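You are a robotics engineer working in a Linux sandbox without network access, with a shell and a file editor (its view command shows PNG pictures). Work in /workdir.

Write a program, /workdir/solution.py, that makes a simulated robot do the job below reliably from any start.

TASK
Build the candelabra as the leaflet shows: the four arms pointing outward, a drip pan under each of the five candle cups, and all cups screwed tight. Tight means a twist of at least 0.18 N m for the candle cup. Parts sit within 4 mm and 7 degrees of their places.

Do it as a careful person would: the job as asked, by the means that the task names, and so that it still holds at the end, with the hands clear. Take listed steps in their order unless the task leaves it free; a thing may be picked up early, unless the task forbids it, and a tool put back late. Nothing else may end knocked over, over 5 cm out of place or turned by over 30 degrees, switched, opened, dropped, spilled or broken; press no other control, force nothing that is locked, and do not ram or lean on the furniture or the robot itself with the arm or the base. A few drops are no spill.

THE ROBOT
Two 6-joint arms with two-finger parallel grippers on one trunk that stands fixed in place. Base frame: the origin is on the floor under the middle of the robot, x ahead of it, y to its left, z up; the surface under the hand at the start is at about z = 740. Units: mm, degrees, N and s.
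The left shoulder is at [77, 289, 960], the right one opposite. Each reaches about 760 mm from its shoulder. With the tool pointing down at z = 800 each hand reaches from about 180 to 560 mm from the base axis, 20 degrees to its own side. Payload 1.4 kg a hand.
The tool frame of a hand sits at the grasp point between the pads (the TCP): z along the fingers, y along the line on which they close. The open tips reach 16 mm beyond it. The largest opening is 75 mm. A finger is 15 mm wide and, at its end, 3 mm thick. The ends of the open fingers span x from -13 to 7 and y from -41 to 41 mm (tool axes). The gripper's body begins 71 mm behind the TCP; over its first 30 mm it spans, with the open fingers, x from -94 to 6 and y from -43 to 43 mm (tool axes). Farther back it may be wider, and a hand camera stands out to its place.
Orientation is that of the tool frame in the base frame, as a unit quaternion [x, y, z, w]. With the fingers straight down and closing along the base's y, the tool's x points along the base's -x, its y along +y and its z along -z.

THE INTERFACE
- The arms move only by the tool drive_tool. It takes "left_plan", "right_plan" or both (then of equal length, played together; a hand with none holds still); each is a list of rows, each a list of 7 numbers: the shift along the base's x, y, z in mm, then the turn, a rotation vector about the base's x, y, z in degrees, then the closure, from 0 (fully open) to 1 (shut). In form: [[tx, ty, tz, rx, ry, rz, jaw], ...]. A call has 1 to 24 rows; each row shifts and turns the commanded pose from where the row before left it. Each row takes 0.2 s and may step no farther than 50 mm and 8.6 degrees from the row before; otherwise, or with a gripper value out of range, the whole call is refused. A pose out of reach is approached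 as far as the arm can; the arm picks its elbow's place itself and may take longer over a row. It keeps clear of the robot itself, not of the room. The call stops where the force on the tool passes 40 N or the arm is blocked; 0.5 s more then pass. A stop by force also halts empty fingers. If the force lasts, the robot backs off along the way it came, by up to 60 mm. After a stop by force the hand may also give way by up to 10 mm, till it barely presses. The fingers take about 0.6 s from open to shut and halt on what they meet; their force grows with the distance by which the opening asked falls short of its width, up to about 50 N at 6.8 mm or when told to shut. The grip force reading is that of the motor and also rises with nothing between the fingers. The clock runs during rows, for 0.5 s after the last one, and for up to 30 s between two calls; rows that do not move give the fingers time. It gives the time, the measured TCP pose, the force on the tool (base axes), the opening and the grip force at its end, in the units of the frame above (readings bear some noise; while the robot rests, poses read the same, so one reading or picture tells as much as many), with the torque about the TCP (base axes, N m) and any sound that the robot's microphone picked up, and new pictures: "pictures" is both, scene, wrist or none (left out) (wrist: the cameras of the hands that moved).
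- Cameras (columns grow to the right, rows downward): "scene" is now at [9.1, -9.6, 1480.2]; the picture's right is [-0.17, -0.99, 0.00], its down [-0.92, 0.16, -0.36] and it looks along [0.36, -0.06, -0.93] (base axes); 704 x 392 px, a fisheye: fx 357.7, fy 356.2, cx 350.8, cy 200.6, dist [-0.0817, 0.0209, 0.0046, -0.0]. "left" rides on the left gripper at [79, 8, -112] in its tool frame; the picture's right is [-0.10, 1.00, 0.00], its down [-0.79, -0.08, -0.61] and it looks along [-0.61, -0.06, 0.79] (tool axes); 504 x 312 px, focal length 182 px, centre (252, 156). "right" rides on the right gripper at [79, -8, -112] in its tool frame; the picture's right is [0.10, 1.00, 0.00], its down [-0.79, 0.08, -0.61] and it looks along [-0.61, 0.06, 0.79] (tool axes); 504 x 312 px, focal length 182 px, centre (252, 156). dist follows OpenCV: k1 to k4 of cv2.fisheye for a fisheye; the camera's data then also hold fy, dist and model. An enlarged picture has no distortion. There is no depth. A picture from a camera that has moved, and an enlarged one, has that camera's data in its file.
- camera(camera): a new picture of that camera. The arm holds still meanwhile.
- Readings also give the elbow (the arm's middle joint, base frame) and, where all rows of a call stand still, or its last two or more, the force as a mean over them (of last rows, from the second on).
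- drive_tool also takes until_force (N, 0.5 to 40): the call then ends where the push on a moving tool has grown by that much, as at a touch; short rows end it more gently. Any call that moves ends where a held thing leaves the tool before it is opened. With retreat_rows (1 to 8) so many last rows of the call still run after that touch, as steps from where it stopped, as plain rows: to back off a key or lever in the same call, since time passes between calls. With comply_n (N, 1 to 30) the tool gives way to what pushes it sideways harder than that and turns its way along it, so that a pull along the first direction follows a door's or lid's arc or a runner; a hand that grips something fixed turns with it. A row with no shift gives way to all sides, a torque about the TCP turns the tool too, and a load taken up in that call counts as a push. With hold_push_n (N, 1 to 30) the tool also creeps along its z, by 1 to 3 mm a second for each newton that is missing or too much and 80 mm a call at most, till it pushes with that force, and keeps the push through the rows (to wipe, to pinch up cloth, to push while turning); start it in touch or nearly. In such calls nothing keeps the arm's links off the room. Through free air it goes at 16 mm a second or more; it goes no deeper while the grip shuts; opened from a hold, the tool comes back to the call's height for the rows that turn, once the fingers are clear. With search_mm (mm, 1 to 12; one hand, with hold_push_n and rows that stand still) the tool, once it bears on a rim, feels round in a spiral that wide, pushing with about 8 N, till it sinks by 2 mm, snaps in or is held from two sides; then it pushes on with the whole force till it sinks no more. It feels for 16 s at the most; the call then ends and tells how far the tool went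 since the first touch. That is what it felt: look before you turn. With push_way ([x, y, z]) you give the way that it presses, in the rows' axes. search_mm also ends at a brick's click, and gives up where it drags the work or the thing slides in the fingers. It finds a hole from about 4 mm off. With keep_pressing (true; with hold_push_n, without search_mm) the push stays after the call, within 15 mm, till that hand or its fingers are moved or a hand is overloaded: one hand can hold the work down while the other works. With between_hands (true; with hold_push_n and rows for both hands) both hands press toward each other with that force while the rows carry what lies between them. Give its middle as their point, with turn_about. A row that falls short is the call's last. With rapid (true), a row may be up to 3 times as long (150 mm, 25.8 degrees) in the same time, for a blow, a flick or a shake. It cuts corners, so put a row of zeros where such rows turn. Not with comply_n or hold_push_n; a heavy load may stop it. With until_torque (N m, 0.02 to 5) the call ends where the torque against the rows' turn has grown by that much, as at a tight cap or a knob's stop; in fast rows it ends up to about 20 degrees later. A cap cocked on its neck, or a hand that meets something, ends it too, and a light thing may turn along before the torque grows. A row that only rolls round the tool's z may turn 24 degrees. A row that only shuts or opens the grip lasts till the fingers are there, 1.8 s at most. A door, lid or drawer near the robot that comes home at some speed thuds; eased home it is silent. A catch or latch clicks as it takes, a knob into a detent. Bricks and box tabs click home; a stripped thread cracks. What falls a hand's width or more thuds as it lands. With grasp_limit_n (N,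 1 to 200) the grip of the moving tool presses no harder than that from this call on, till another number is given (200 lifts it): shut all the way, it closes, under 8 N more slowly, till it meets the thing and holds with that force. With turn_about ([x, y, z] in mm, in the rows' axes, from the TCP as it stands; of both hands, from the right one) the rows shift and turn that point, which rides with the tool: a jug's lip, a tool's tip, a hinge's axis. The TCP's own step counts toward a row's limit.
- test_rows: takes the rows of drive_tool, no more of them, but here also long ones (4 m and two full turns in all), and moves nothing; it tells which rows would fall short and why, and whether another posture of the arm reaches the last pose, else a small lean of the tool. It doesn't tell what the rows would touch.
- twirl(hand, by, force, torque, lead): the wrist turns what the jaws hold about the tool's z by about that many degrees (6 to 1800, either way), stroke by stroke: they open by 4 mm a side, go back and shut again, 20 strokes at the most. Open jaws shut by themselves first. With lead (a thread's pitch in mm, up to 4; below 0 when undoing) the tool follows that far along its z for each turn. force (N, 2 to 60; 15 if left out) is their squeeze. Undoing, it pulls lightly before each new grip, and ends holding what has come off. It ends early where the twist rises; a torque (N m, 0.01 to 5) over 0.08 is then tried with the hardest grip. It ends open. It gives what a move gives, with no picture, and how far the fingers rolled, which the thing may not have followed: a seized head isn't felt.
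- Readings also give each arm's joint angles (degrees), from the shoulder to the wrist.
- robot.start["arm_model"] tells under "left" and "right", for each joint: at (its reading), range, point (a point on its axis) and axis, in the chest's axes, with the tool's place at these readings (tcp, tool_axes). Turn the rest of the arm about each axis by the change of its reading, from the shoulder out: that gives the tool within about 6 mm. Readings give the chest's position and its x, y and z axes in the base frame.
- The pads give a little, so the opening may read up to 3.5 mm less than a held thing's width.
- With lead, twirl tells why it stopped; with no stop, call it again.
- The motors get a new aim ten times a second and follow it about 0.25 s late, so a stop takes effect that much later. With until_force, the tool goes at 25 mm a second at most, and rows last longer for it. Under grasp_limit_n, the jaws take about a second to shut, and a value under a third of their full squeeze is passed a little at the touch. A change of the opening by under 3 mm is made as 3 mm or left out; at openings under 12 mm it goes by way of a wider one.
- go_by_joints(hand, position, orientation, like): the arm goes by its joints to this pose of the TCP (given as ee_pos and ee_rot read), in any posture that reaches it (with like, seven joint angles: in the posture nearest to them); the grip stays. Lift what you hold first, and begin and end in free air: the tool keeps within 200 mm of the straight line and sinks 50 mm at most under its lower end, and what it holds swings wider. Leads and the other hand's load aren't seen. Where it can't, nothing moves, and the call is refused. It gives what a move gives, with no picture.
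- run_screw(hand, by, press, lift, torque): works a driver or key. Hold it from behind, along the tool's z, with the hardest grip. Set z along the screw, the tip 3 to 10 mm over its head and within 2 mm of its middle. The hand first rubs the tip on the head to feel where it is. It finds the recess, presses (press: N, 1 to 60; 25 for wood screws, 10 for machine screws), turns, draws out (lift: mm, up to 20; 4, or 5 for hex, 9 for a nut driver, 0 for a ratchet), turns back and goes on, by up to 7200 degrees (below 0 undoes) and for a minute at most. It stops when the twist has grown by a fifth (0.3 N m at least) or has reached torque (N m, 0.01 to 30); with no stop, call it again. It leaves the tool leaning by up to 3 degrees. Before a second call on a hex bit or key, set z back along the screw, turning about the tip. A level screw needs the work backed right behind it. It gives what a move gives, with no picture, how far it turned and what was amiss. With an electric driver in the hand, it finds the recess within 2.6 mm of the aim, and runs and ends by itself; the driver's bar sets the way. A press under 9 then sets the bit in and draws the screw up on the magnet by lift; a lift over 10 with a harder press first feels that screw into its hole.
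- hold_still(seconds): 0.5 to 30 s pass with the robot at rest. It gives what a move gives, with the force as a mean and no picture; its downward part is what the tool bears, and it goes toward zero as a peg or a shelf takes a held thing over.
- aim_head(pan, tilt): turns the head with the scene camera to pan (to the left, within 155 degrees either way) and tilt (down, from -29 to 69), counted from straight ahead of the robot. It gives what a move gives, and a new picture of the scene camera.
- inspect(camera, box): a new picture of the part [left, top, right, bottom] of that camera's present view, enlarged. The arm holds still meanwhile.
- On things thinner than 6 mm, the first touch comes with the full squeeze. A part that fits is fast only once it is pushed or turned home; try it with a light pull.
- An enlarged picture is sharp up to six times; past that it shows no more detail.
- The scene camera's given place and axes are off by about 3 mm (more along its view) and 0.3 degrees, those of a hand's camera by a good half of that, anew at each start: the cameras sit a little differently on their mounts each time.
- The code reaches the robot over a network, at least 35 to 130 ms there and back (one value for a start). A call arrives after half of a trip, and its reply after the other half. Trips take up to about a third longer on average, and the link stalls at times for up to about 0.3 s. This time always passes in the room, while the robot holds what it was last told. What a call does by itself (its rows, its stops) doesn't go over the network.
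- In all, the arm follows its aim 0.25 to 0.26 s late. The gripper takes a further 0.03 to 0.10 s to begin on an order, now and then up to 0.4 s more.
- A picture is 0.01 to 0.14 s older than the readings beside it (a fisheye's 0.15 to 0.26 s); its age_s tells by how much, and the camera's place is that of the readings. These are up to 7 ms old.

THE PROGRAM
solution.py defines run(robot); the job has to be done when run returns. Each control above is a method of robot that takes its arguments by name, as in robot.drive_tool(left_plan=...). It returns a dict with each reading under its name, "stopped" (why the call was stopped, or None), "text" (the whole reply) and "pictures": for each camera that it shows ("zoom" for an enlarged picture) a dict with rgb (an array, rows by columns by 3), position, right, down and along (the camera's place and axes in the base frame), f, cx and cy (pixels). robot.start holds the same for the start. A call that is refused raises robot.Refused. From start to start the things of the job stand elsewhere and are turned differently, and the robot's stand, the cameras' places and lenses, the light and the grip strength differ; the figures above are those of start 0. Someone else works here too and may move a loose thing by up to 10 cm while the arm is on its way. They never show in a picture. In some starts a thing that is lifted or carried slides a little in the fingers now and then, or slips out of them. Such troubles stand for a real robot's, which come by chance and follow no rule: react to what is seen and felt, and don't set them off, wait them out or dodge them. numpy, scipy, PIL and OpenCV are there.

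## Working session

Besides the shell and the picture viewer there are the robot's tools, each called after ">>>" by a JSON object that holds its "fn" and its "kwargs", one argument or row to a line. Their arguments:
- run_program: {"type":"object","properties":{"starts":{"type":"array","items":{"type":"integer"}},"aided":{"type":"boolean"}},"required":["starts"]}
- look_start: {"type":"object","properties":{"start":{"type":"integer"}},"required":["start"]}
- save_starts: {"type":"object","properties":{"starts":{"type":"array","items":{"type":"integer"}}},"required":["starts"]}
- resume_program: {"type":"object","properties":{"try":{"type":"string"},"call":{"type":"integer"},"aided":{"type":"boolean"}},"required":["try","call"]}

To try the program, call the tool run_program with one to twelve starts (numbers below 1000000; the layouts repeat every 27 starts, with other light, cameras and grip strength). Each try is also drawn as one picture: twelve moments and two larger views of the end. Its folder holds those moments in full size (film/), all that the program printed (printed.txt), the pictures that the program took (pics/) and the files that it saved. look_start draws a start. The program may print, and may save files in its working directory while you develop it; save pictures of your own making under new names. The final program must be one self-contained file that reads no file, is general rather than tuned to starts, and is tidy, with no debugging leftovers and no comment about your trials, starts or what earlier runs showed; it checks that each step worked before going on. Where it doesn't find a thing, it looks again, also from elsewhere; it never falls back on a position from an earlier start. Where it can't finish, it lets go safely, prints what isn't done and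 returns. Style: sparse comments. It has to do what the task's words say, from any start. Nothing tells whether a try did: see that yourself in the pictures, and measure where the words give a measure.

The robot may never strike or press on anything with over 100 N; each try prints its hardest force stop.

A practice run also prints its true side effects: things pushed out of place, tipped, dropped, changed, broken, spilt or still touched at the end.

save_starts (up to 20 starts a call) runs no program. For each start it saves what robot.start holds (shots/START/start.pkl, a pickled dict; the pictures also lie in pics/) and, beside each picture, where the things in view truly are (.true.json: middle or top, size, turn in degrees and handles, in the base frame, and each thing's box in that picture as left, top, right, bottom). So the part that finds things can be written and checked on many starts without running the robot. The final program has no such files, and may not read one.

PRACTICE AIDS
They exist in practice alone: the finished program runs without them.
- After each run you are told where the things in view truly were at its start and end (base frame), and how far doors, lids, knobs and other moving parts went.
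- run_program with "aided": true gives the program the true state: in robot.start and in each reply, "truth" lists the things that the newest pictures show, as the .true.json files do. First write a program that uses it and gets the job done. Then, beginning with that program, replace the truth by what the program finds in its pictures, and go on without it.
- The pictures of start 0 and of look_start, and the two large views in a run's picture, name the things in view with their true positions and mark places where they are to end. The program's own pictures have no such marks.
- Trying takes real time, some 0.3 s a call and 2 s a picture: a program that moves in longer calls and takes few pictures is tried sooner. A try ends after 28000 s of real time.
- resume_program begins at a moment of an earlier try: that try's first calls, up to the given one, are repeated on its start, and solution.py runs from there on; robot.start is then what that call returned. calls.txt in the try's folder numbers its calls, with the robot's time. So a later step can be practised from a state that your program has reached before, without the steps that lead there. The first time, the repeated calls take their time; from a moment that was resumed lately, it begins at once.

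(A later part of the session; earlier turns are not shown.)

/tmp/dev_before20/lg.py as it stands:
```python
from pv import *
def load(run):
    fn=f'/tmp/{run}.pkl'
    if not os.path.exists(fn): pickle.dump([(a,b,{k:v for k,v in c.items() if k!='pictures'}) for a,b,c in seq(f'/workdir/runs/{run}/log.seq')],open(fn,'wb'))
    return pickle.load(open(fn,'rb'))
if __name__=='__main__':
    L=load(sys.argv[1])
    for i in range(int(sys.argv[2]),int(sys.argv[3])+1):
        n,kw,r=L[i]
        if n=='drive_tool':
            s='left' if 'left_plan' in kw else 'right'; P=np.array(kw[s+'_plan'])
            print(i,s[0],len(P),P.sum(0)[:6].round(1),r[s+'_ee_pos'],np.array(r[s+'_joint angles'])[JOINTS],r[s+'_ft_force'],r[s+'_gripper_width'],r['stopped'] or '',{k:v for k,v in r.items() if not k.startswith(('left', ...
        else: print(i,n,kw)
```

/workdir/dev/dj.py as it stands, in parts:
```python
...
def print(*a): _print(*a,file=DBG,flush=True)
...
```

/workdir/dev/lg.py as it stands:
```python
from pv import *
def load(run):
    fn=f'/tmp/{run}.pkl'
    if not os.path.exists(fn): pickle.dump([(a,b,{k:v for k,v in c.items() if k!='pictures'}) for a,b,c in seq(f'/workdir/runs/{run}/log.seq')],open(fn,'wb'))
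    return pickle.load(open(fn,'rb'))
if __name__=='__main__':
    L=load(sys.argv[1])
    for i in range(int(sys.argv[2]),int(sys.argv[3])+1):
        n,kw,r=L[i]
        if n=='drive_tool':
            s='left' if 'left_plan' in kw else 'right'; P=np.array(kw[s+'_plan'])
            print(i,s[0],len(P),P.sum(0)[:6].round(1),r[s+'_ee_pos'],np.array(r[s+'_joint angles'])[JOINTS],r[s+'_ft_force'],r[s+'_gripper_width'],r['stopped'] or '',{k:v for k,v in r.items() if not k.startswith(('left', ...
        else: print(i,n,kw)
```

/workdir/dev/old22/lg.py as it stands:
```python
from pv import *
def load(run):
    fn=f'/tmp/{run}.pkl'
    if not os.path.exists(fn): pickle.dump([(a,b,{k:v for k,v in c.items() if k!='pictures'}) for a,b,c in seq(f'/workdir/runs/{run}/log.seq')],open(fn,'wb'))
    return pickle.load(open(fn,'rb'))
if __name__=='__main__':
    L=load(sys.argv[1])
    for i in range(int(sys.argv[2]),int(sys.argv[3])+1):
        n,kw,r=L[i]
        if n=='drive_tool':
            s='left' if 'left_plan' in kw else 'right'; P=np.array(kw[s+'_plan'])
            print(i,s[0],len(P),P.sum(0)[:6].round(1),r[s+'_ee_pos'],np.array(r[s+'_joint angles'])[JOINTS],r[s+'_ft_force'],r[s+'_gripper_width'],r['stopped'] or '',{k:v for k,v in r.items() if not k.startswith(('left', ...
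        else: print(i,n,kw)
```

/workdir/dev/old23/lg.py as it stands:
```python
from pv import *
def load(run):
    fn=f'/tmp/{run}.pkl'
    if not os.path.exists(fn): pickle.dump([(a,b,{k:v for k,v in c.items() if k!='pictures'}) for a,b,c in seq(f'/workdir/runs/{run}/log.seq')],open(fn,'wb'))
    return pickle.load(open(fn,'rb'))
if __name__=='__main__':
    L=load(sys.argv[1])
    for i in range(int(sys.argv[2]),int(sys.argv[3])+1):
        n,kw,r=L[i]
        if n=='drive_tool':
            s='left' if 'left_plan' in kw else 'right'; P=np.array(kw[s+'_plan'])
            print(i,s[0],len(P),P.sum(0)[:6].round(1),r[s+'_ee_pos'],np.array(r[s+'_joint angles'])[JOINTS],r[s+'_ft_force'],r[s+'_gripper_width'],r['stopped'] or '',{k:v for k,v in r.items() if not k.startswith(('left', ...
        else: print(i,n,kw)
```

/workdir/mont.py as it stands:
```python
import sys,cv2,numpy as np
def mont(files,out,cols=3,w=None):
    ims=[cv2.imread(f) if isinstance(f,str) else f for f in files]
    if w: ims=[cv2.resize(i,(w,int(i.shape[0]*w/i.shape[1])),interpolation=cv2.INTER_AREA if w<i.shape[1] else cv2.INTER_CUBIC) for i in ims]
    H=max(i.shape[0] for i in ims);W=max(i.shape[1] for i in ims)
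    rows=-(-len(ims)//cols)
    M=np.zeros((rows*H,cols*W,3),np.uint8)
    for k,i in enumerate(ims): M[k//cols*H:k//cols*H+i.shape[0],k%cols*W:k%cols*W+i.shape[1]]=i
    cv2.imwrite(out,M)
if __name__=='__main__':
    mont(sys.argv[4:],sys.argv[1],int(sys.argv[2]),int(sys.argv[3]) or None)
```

```bash
cd /workdir/runs; grep -n "TAKE hub" 023_start64/dbg.txt; awk '/TAKE hub/{f=1} f' 023_start64/dbg.txt | head -150 | cut -c1-200
```

```text
252:180 t213 TAKE hub [737. 294. 753.] 1.00 left lean 50 head -4 cost 13.2 open 62
180 t213 TAKE hub [737. 294. 753.] 1.00 left lean 50 head -4 cost 13.2 open 62
     travel left [699. 296. 825.]
     p 181 l 15 [699.1 295.1 826.2] st [0.8 1.7 0.2] F [-0.2  0.2 -0.2] T 0.0 w 62.6 el 62
     m 182 left hub q0.87 n81 [ 2.37 -2.27 -2.61] [ 0.12 -0.43 -0.53] 
     p 183 l 5 [720.  295.9 780.1] st [0.8 0.5 0.7] F [-0.9  0.6  0.9] T -0.03 w 62.6 el 51
     m 184 left hub q0.74 n101 [ 1.26 -0.28 -0.59] [0.27 0.3  0.53] 
     p 185 l 6 [729.7 294.  763.8] st [-0.2  0.6 -0.4] F [-4.7  0.2  1.8] T -0.04 w 62.6 el 44
     p 186 l 1 [728.1 293.7 760.3] st [0.4 1.  2. ] F [ 1.4  0.3 -1. ] T 0.0 w 62.6 el 44
     p 188 l 1 [728.6 293.8 762.2] st [0.6 1.3 2.5] F [-0.2 -0.5 -0.2] T 0.02 w 62.6 el 44
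     p 190 l 2 [729.2 294.7 763.7] st [-0.   0.4  1. ] F [0.4 0.1 0.2] T 0.01 w 45.1 el 43
190 t227   width 45.1 46.3 [0.4 0.1 0.2]
     p 191 l 8 [692.8 296.6 815.1] st [ 8.2  0.4 11.4] F [ 2.9 -0.5 -3.5] T 0.04 w 45.1 el 60
     m 192 left hub q0.71 n86 [ 0.39 -0.14 -1.17] [0.23 0.16 0.21] 
192 t229 INSERT hub [378. -10. 837.]
     travel left [369.  -8. 973.]
     p 194 l 29 [373.2  -7.4 976.8] st [ 4.8 -1.   7.1] F [ 1.2 -2.2 -2.8] T -0.04 w 45.1 el 106 off [  4.4    0.94 116.65]
     p 195 l 1 [369.7  -6.9 973.9] st [ 4.3 -2.1  6.5] F [ 1.1 -1.  -2.5] T 0.0 w 45.1 el 106 off [  0.5    1.11 113.61]
     m 196 left hub q0.71 n87 [-0.01  0.01 -0.05] [ 0.06 -0.07  0.33] 
     m 197 right foot+ q0.81 n114 [ 0.01  0.55 -0.08] [ 0.09 -0.   -1.13] 
     m 198 left foot+ q0.94 n53 [ 1.68 -0.13  0.83] [-0.39 -0.09  0.05] 
     m 199 left foot q0.93 n39 [-0.35 -0.04  0.24] [-0.14 -0.09 -0.19] 
     p 200 l 3 [369.4  -6.4 950.6] st [ 4.5 -3.2  6.2] F [-0.8 -0.3 -2. ] T -0.01 w 45.1 el 110 off [-0.18  1.24 90.25]
     m 201 left hub q0.72 n88 [ 0.01 -0.03 -0.01] [0.03 0.03 0.62] 
     m 202 left hub q0.74 n57 [ 0.06 -0.04  0.03] [-0.04 -0.11  0.68] 
     m 202 left foot q0.93 n26 [ 0.52  0.29 -0.33] [-0.01  0.06 -0.44] 
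     m 203 right hub q0.82 n26 [-1.68  0.87 -0.76] [-0.16  0.34 -1.31] 
     m 203 right foot q0.94 n24 [ 0.08 -0.11  0.02] [ 0.04  0.05 -0.17] 
203 t239   measure [ 2.56 90.05  0.14] [-2.22  1.27 90.05] sd [0.25 0.3  0.36] F [-0.8 -0.3 -2. ] w 45.1
     p 204 l 1 [369.7  -8.  945.2] st [ 5.5 -3.   7.2] F [-0.4 -0.1 -2.3] T 0.02 w 45.1 el 110 off [-1.06 -0.18 85.02]
     p 205 l 1 [370.3  -7.3 943.5] st [ 5.4 -3.6  7.3] F [-0.1 -0.9 -1.8] T 0.02 w 45.1 el 111 off [-0.27  0.49 83.29]
     p 206 l 1 [370.2  -8.6 942.7] st [ 5.6 -2.6  6.4] F [ 0.9 -1.7 -2.5] T -0.05 w 45.1 el 111 off [-0.33 -0.91 82.53]
     p 207 l 1 [370.9  -7.6 941.6] st [ 5.2 -3.   5.8] F [-2.7  1.9 -1.2] T 0.04 w 45.1 el 111 off [ 0.38  0.11 81.43]
     p 208 l 1 [370.9  -7.7 941.4] st [ 5.  -2.9  4.3] F [-3.4  0.5  3. ] T -0.02 w 45.1 el 112 off [ 0.44  0.   81.26]
     CIRCLE
     p 209 l 17 [370.4  -8.2 938.4] st [ 5.4 -2.5  6.8] F [ 0.4 -2.  -1.8] T 0.02 w 45.1 el 111 off [-0.5  -0.43 78.11]
     p 210 l 1 [370.1  -8.3 937.1] st [ 5.9 -2.1  6.4] F [ 0.2 -0.8 -1.3] T 0.0 w 45.1 el 112 off [-0.72 -0.6  76.86]
     m 211 left hub q0.69 n59 [ 1.   -0.21 -0.09] [ 0.04 -0.18  1.41] 
     m 211 left foot q0.91 n22 [-0.29 -0.8   0.01] [ 0.06 -0.02  0.11] 
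     m 212 right hub q0.80 n32 [ 0.97 -0.18  0.23] [-0.42  0.46 -2.22] 
     m 212 right foot q0.95 n23 [-0.   -0.06  0.02] [ 0.01  0.   -0.11] 
212 t248   measure [ 0.71 77.08  0.49] [ 0.71 -0.06 77.08] sd [0.26 0.27 0.36] F [ 0.2 -0.8 -1.3] w 45.1
   STOP 213 drive_tool stopped in row 4 (left hand): the force on the tool changed by as much as was asked; the commanded pose now lies on the row's line, as far along as th
     p 213 l 15 [370.4  -6.3 930.4] st [0. 0. 0.] F [-2.   1.5  0. ] T -0.02 w 45.1 el 113 off [ 0.59  1.65 70.06]
     p 214 l 1 [371.   -7.4 930. ] st [-0.5  0.1 -1.3] F [-1.9  3.5  1.9] T 0.02 w 45.1 el 113 off [ 1.19  0.55 69.66]
     p 215 l 1 [371.2  -7.1 929.7] st [-1.1 -0.5 -2.7] F [-3.9  1.   7.6] T -0.04 w 45.1 el 114 off [ 1.62  0.73 69.5 ]
     p 216 l 1 [371.4  -6.9 929.8] st [-0.2 -0.2 -1.1] F [-4.9  2.   3.4] T 0.05 w 45.1 el 113 off [ 1.78  0.94 69.58]
216 t252   inserted [ 0.33 69.6   0.44] [-4.9  2.   3.4]
     p 217 l 2 [370.7  -7.2 930.5] st [ 0.2 -0.  -1.7] F [ 0.2 -0.6 -0.2] T -0.02 w 62.1 el 113
     p 218 l 3 [372.5  -8.3 971.1] st [-1.5  1.1  1.1] F [-0.4  0.8 -0.6] T -0.02 w 62.1 el 107
     m 219 left hub q0.12 n9 [0.27 1.35 3.97] [1.13 0.7  5.09] BAD
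     m 219 left foot q0.58 n20 [0.63 0.94 0.17] [ 0.17 -0.04 -0.04] 
     m 220 right hub q0.31 n22 [-0.4   0.45  4.55] [-3.3  -0.04 -1.81] BAD
     m 220 right foot q0.72 n18 [-0.39  0.01  0.03] [ 0.   -0.04 -0.19] 
     m 221 scene hub q0.00 n0 [0. 0. 0.] [0. 0. 0.] BAD
     m 221 scene foot q0.80 n30 [-0.91 -1.17  0.06] [ 0.01  0.01 -1.24] 
221 t255   measure None [0. 0. 0.] sd [0.72 0.72 3.04] F [-0.4  0.8 -0.6] w 62.1
221 t255 TROUBLE the hub was not seen on its seat ['advance', 'mount']
     post left [-138.  360.  410.]
     p 222 l 20 [ 241.7  352.1 1152.2] st [-1.4  2.1 -0.3] F [-0.3 -0.6  0.9] T 0.05 w 75.0 el 94
     post right [-138. -344.  410.]
     p 223 r 12 [ 240.7 -351.2 1149.1] st [ 0.4  0.9 -1.6] F [-0.6 -0.5 -1.6] T 0.03 w 75.0 el 95
     m 232 scene rack q0.96 n212 [ 0.65  0.33 -1.17] [0.05 0.09 0.03] 
     m 232 scene cup q0.84 n39 [ 0.84 -1.59 -0.24] [ 0.13 -0.15 -0.26] 
     m 232 scene cup q0.81 n40 [0.71 0.25 0.2 ] [-0.11 -0.19 -0.04] 
     m 232 scene cup q0.83 n44 [ 0.03 -0.08 -0.04] [-0.11 -0.22  0.02] 
     m 232 scene cup q0.81 n33 [ 0.05  0.02 -0.02] [ 0.05 -0.2  -0.36] 
     m 232 scene arm q0.79 n52 [-0.08  0.07  0.16] [ 0.17 -0.1   0.2 ] 
     m 232 scene neck q0.66 n32 [ 0.16  0.06 -0.07] [ 0.   -0.09  0.14] 
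     m 232 scene cup q0.77 n31 [-0.03 -0.01  0.01] [-0.06 -0.21 -0.81] 
     m 232 scene foot q0.65 n67 [-0.6  -0.09  0.21] [-0.09 -0.17 -0.32] 
     m 232 scene arm q0.74 n55 [-0.11 -0.09  0.22] [ 0.16 -0.12  0.09] 
     m 232 scene arm q0.72 n49 [-0.01  0.13  0.06] [ 0.08 -0.17  0.06] 
     m 232 scene arm q0.70 n49 [-0.12 -0.07  0.13] [ 0.07 -0.18 -0.07] 
     m 232 scene pan q0.66 n49 [-0.29  0.27  0.52] [-0.22 -0.23 -0.58] 
     m 232 scene pan q0.61 n46 [ 0.64 -2.33  0.37] [ 0.24 -0.03  0.13] 
     m 232 scene pan q0.66 n50 [-0.19  0.09  0.38] [-0.11 -0.3  -0.27] 
     m 232 scene pan q0.66 n45 [-0.21  0.07  0.29] [-0.11 -0.24 -0.41] 
     m 232 scene pan q0.66 n43 [-0.28  0.11  0.32] [-0.16 -0.19  0.05] 
232 t264 stock [('rack', 451, 208, 749, 1.0), ('cup', 470, 339, 756, 1.0), ('cup', 411, -299, 757, 1.0), ('cup', 357, -229, 757, 1.0), ('cup', 626, 50, 757, 1.0), ('arm', 564, 172, 766, 1.0), ('neck',
232 t264 CONFIRM hub
     post left [-45. 256. 245.]
     p 233 l 12 [332.3 249.8 984.8] st [-0.6  0.4 -0.2] F [-1.9  0.  -1. ] T 0.03 w 75.0 el 126
     post right [ -45. -256.  245.]
     p 234 r 12 [ 331.7 -264.1  984.4] st [ 1.7  1.  -0.9] F [0.6 0.2 1.2] T -0.06 w 75.0 el 126
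     m 235 right foot+ q0.66 n108 [ 0.22 -0.52 -0.41] [ 0.06  0.03 -0.24] 
     m 236 left foot+ q0.61 n101 [-0.8  -1.21 -0.99] [-0.36  0.11 -0.08] 
     m 237 scene hub q0.20 n21 [-0.7  -0.19 -0.1 ] [ 0.47  1.72 -1.72] BAD
     m 237 scene foot q0.68 n106 [-0.14 -0.   -0.56] [ 0.04 -0.31 -0.4 ] 
     m 238 left hub q0.15 n10 [ 0.31 -0.17  4.83] [ 0.08  2.32 -0.48] BAD
     m 238 left foot q0.71 n18 [-0.04 -0.01 -0.11] [-0.04  0.02 -0.02] 
     m 239 right hub q0.30 n20 [0.57 1.37 3.84] [-3.45  0.69  1.64] BAD
     m 239 right foot q0.73 n18 [ 0.13 -0.08 -0.05] [ 0.07  0.17 -0.02] 
     m 240 scene hub q0.20 n23 [-0.72 -0.27 -0.38] [ 0.87  0.59 -2.59] BAD
     m 240 scene foot q0.70 n109 [ 0.14  0.18 -0.91] [ 0.04 -0.26 -0.18] 
240 t273   measure None [0. 0. 0.] sd [0.72 0.72 3.04] F [-1.9  0.  -1. ] w 75.0
240 t273 TROUBLE a hub was not on its seat ['advance', 'confirm', 'confirm']
     post right [-138. -344.  410.]
     p 241 r 12 [ 240.7 -351.4 1149.6] st [ 1.1  0.3 -0.7] F [-0.6  0.2 -1.7] T 0.06 w 75.0 el 95
     post left [-138.  360.  410.]
     p 242 l 12 [ 240.9  350.4 1148.9] st [-1.7  1.7  0.5] F [-0.7 -0.7 -0.4] T -0.03 w 75.0 el 96
     m 251 scene rack q0.95 n212 [ 0.28  0.16 -0.53] [0.06 0.17 0.04] 
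     m 251 scene cup q0.84 n39 [ 0.02 -0.02  0.01] [ 0.13 -0.11 -0.22] 
     m 251 scene cup q0.81 n40 [-0.06  0.05  0.17] [-0.12 -0.14 -0.07] 
     m 251 scene cup q0.83 n44 [ 0.02 -0.05  0.02] [-0.11 -0.2  -0.01] 
     m 251 scene cup q0.81 n33 [0.03 0.02 0.01] [ 0.06 -0.18 -0.24] 
     m 251 scene arm q0.79 n52 [-0.07  0.02  0.14] [ 0.17 -0.1   0.23] 
     m 251 scene neck q0.66 n32 [ 0.08  0.03 -0.03] [ 0.01 -0.05  0.15] 
     m 251 scene cup q0.77 n31 [-0.   -0.01  0.03] [-0.07 -0.2  -0.8 ] 
     m 251 scene foot q0.67 n73 [-0.65 -0.16  0.41] [-0.03 -0.16 -0.13] 
     m 251 scene arm q0.74 n55 [-0.09 -0.08  0.19] [ 0.17 -0.09  0.08] 
     m 251 scene arm q0.72 n48 [-0.03  0.07  0.06] [ 0.09 -0.16  0.04] 
     m 251 scene arm q0.71 n50 [-0.07 -0.04  0.11] [ 0.1  -0.16 -0.07] 
     m 251 scene pan q0.66 n48 [-0.2   0.19  0.38] [-0.23 -0.22 -0.66] 
     m 251 scene pan q0.61 n46 [-0.23 -0.32  0.49] [0.27 0.01 0.14] 
     m 251 scene pan q0.65 n50 [-0.13  0.06  0.28] [-0.13 -0.29 -0.21] 
     m 251 scene pan q0.66 n45 [-0.12  0.05  0.2 ] [-0.09 -0.23 -0.19] 
     m 251 scene pan q0.65 n43 [-0.17  0.09  0.24] [-0.15 -0.19  0.22] 
251 t282 stock [('rack', 451, 208, 749, 1.0), ('cup', 470, 339, 756, 1.0), ('cup', 411, -299, 757, 1.0), ('cup', 357, -229, 757, 1.0), ('cup', 625, 50, 757, 1.0), ('arm', 563, 172, 766, 1.0), ('neck',
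     m 260 scene rack q0.95 n212 [ 0.29  0.16 -0.56] [0.07 0.18 0.04] 
     m 260 scene cup q0.84 n39 [ 0.02  0.   -0.01] [ 0.12 -0.1  -0.44] 
     m 260 scene cup q0.81 n40 [-0.04  0.04  0.14] [-0.1  -0.14 -0.03] 
     m 260 scene cup q0.83 n44 [ 0.04 -0.06 -0.02] [-0.13 -0.19 -0.01] 
     m 260 scene cup q0.81 n33 [ 0.04  0.03 -0.  ] [ 0.08 -0.18 -0.25] 
     m 260 scene arm q0.79 n52 [-0.03  0.03  0.09] [ 0.16 -0.1   0.18] 
     m 260 scene neck q0.66 n32 [ 0.06  0.02 -0.03] [ 0.01 -0.05  0.14] 
     m 260 scene cup q0.77 n31 [ 0.   -0.03  0.02] [-0.08 -0.2  -0.43] 
     m 260 scene foot q0.67 n73 [-0.53 -0.07  0.32] [-0.04 -0.15 -0.14] 
     m 260 scene arm q0.74 n54 [-0.09 -0.07  0.19] [ 0.16 -0.08  0.08] 
     m 260 scene arm q0.72 n49 [-0.03  0.06  0.05] [ 0.1  -0.16  0.03] 
     m 260 scene arm q0.72 n50 [-0.07 -0.03  0.11] [ 0.1  -0.15 -0.05] 
     m 260 scene pan q0.65 n48 [-0.16  0.16  0.32] [-0.2  -0.21 -0.55] 
     m 260 scene pan q0.61 n46 [-0.21 -0.26  0.42] [0.26 0.01 0.14] 
     m 260 scene pan q0.66 n50 [-0.1   0.04  0.23] [-0.12 -0.27 -0.19] 
     m 260 scene pan q0.65 n45 [-0.09  0.05  0.16] [-0.07 -0.21 -0.24] 
     m 260 scene pan q0.65 n43 [-0.14  0.08  0.2 ] [-0.15 -0.17  0.16] 
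260 t285 stock [('rack', 451, 208, 749, 1.0), ('cup', 469, 339, 756, 1.0), ('cup', 410, -299, 757, 1.0), ('cup', 357, -229, 757, 1.0), ('cup', 625, 50, 757, 1.0), ('arm', 563, 172, 766, 1.0), ('neck',
     post left [-45. 256. 245.]
     p 261 l 12 [332.1 249.8 985.4] st [-0.7  0.   0.1] F [1.1 1.5 0.7] T 0.03 w 75.0 el 126
     m 267 left rack q0.98 n98 [-0.3  -0.66 -0.69] [-0.01  0.3  -0.33] 
     m 267 left cup q0.00 n0 [0. 0. 0.] [0. 0. 0.] BAD
     m 267 left cup q0.73 n14 [-0.91 -0.   -1.01] [ 0.1   0.03 -0.05] 
     m 267 left cup q0.78 n18 [ 0.15 -0.21 -0.78] [-0.05 -0.12 -0.3 ] 
     m 267 left cup q0.79 n20 [ 0.19 -0.47 -0.19] [-0.04 -0.06  0.47] 
     m 267 left arm q0.72 n55 [-0.02 -0.21  0.19] [-0.04 -0.15 -0.25] 
     m 267 left neck q0.73 n23 [ 0.03  0.15 -0.17] [-0.07 -0.02 -0.16] 
     m 267 left cup q0.73 n11 [ 0.07 -0.05  0.17] [-0.03 -0.02 -0.02] 
     m 267 left foot q0.80 n75 [ 0.1  -0.01  0.19] [-0.08  0.05 -0.14] 
     m 267 left arm q0.00 n0 [0. 0. 0.] [0. 0. 0.] BAD
     m 267 left arm q0.76 n62 [ 0.01 -0.09  0.07] [-0.05  0.06  0.02] 
     m 267 left arm q0.00 n0 [0. 0. 0.] [0. 0. 0.] BAD
```

View /workdir/runs/023_start64/film.png

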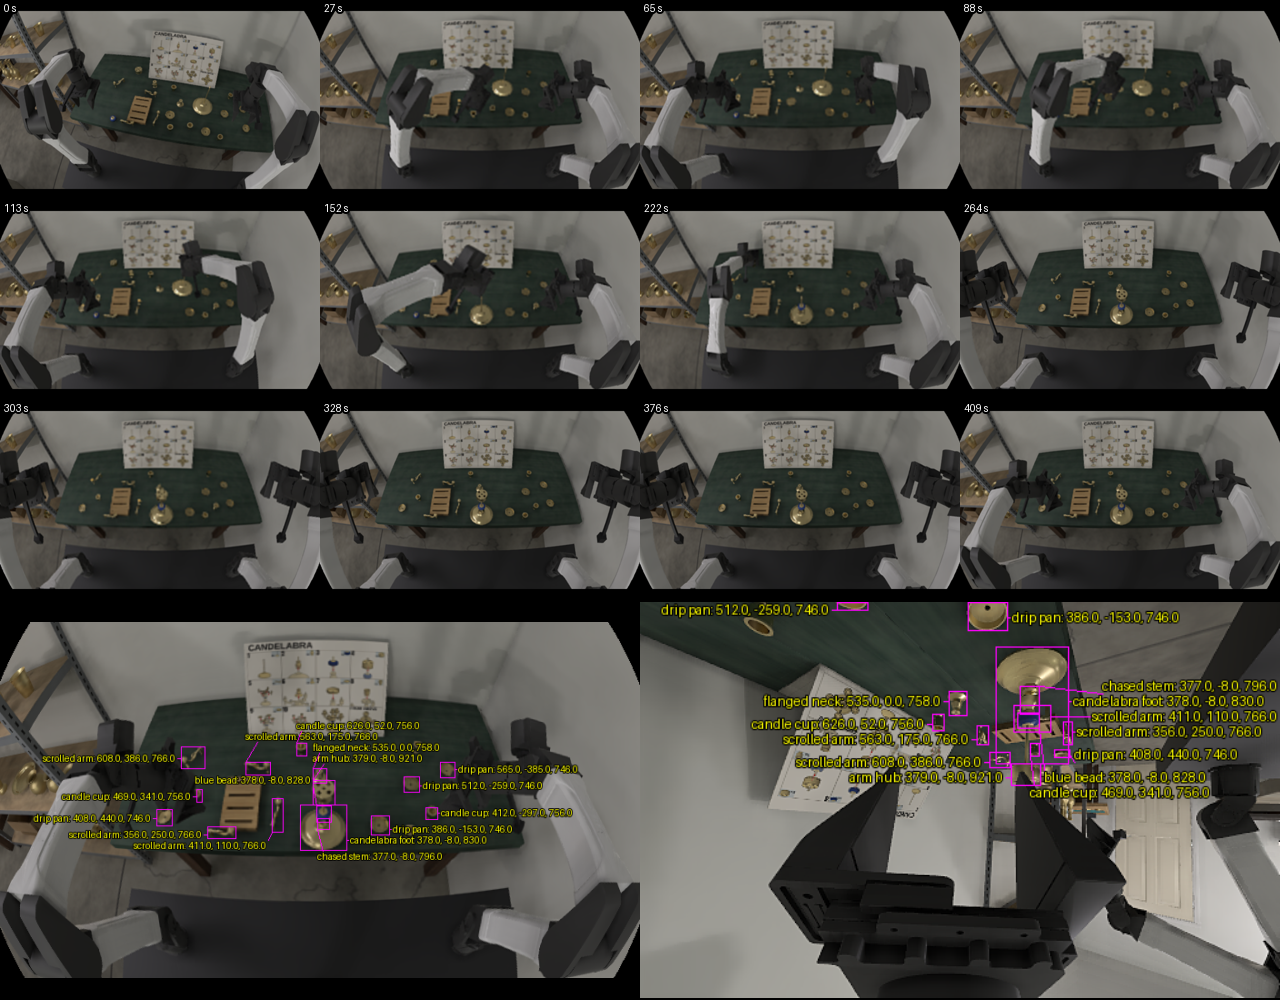

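```bash
cd /workdir/runs/023_start64; ls | head -20; python3 /workdir/mont.py /tmp/m.png 3 520 v0211.jpg v0212.jpg v0219.jpg v0220.jpg v0238.jpg v0239.jpg; cat /tmp/tx.py; python3 - <<'E'
import pickle,sys
def seq(fn):
    with open(fn,'rb') as f:
        while True:
            try: yield pickle.load(f)
            except EOFError: return
for i,(n,k,r) in enumerate(seq('log.seq')):
    if i in (211,212,213,219,220,232):
        print(i,n,[t for t in r.get('truth',[]) if 'hub' in t['name'] or 'foot' in t['name']], r.get('stopped'))
    if i==213: print(k); print(r['text'])
    if i>232: break
E
```

```text
calls.txt
dbg.txt
film
film.png
log.seq
pics
printed.txt
solution.py
v0001.jpg
v0002.jpg
v0013.jpg
v0015.jpg
v0016.jpg
v0017.jpg
v0018.jpg
v0019.jpg
v0020.jpg
v0021.jpg
v0023.jpg
v0024.jpg
import sys; sys.path.insert(0,'/workdir/dev')
from lg import *
L=load(sys.argv[1])
for i in map(int,sys.argv[2:]):
    n,kw,r=L[i]
    print(i,n,r['text'][:700].replace('\n',' | '))
    if n=='drive_tool':
        s='left' if 'left_plan' in kw else 'right'; P=np.array(kw[s+'_plan']); print(P.round(1)[:24])
211 inspect [{'name': 'candelabra foot', 'centre': [378.0, -8.0, 830.0], 'size': [115.0, 115.0, 180.0], 'yaw': 123.0, 'tilt': 0, 'foot_top_z': [740.0, 920.0]}, {'name': 'arm hub', 'centre': [379.0, -8.0, 927.0], 'size': [46.0, 46.0, 26.0], 'yaw': -42.0, 'tilt': 0, 'foot_top_z': [914.0, 940.0]}] None
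212 inspect [{'name': 'candelabra foot', 'centre': [378.0, -8.0, 830.0], 'size': [115.0, 115.0, 180.0], 'yaw': 123.0, 'tilt': 0, 'foot_top_z': [740.0, 920.0]}, {'name': 'arm hub', 'centre': [379.0, -8.0, 927.0], 'size': [46.0, 46.0, 26.0], 'yaw': -42.0, 'tilt': 0, 'foot_top_z': [914.0, 940.0]}] None
213 drive_tool [{'name': 'candelabra foot', 'centre': [378.0, -8.0, 830.0], 'size': [115.0, 115.0, 180.0], 'yaw': 123.0, 'tilt': 0, 'foot_top_z': [740.0, 920.0]}, {'name': 'arm hub', 'centre': [378.0, -7.0, 921.0], 'size': [46.0, 46.0, 26.0], 'yaw': -42.0, 'tilt': 1, 'foot_top_z': [907.0, 934.0]}] stopped in row 4 (left hand): the force on the tool changed by as much as was asked; the commanded pose now lies on the row's line, as far along as the tool got
{'left_plan': [[-0.005352743513299174, 0.007019841343251443, -4.886251231096488, 0.0018468055087308328, 0.001410549319525389, 2.130935016801554e-05, 1.0], [-0.005352743513299174, 0.007019841343251443, -4.886251231096488, 0.0018468055087308328, 0.001410549319525389, 2.130935016801554e-05, 1.0], [-0.005352743513299174, 0.007019841343251443, -4.886251231096488, 0.0018468055087308328, 0.001410549319525389, 2.130935016801554e-05, 1.0], [-0.005352743513299174, 0.007019841343251443, -4.886251231096488, 0.0018468055087308328, 0.001410549319525389, 2.130935016801554e-05, 1.0], [-0.005352743513299174, 0.007019841343251443, -4.886251231096488, 0.0018468055087308328, 0.001410549319525389, 2.130935016801554e-05, 1.0], [-0.005352743513299174, 0.007019841343251443, -4.886251231096488, 0.0018468055087308328, 0.001410549319525389, 2.130935016801554e-05, 1.0], [-0.005352743513299174, 0.007019841343251443, -4.886251231096488, 0.0018468055087308328, 0.001410549319525389, 2.130935016801554e-05, 1.0], [-0.005352743513299174, 0.007019841343251443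, -4.886251231096488, 0.0018468055087308328, 0.001410549319525389, 2.130935016801554e-05, 1.0], [-0.005352743513299174, 0.007019841343251443, -4.886251231096488, 0.0018468055087308328, 0.001410549319525389, 2.130935016801554e-05, 1.0], [-0.005352743513299174, 0.007019841343251443, -4.886251231096488, 0.0018468055087308328, 0.001410549319525389, 2.130935016801554e-05, 1.0], [-0.005352743513299174, 0.007019841343251443, -4.886251231096488, 0.0018468055087308328, 0.001410549319525389, 2.130935016801554e-05, 1.0], [-0.005352743513299174, 0.007019841343251443, -4.886251231096488, 0.0018468055087308328, 0.001410549319525389, 2.130935016801554e-05, 1.0], [-0.005352743513299174, 0.007019841343251443, -4.886251231096488, 0.0018468055087308328, 0.001410549319525389, 2.130935016801554e-05, 1.0], [-0.005352743513299174, 0.007019841343251443, -4.886251231096488, 0.0018468055087308328, 0.001410549319525389, 2.130935016801554e-05, 1.0], [-0.005352743513299174, 0.007019841343251443, -4.886251231096488, 0.0018468055087308328, 0.001410549319525389, 2.130935016801554e-05, 1.0]], 'until_force': 9.5}
clock: 249.5
left_ee_pos: [374.1, -1.4, 929.4]
left_ee_rot: [0.104, 0.904, -0.035, 0.413]
left_ft_force: [-2.0, 1.5, 0.0]
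left_torque: [0.03, 0.03, -0.02]
left_gripper_width: 45.1
left_grip_force: 53.7
left_joint angles: [52.3, 11.9, 0.0, 112.9, 14.3, 119.6, 28.0]
left_elbow: [106.0, 241.0, 1218.0]
right_ee_pos: [335.5, -261.3, 990.7]
right_ee_rot: [-0.437, 0.802, 0.172, 0.369]
right_ft_force: [0.3, -0.4, 0.8]
right_torque: [0.02, -0.01, 0.0]
right_gripper_width: 75.0
right_grip_force: 0.0
right_joint angles: [-9.3, -18.8, 0.0, 124.7, 47.3, 48.5, -56.2]
right_elbow: [-3.9, -289.0, 1210.2]
left joints allow a turn about the tool's z of: [150.0, -90.0]
chest position: [0.0, -0.1, 960.1]
chest axes: [[1.0, 0.0, 0.0], [0.0, 1.0, 0.0], [0.0, 0.0, 1.0]]
head pan, tilt: [0.0, 60.0]
stopped in row 4 (left hand): the force on the tool changed by as much as was asked; the commanded pose now lies on the row's line, as far along as the tool got
219 inspect [{'name': 'candelabra foot', 'centre': [378.0, -8.0, 830.0], 'size': [115.0, 115.0, 180.0], 'yaw': 123.0, 'tilt': 0, 'foot_top_z': [740.0, 920.0]}, {'name': 'arm hub', 'centre': [379.0, -8.0, 921.0], 'size': [46.0, 46.0, 26.0], 'yaw': -42.0, 'tilt': 0, 'foot_top_z': [908.0, 934.0]}] None
220 inspect [{'name': 'candelabra foot', 'centre': [378.0, -8.0, 830.0], 'size': [115.0, 115.0, 180.0], 'yaw': 123.0, 'tilt': 0, 'foot_top_z': [740.0, 920.0]}, {'name': 'arm hub', 'centre': [379.0, -8.0, 921.0], 'size': [46.0, 46.0, 26.0], 'yaw': -42.0, 'tilt': 0, 'foot_top_z': [908.0, 934.0]}] None
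232 inspect [{'name': 'candelabra foot', 'centre': [378.0, -8.0, 830.0], 'size': [115.0, 115.0, 180.0], 'yaw': 123.0, 'tilt': 0, 'foot_top_z': [740.0, 920.0]}, {'name': 'arm hub', 'centre': [379.0, -8.0, 921.0], 'size': [46.0, 46.0, 26.0], 'yaw': -42.0, 'tilt': 0, 'foot_top_z': [908.0, 934.0]}] None
```

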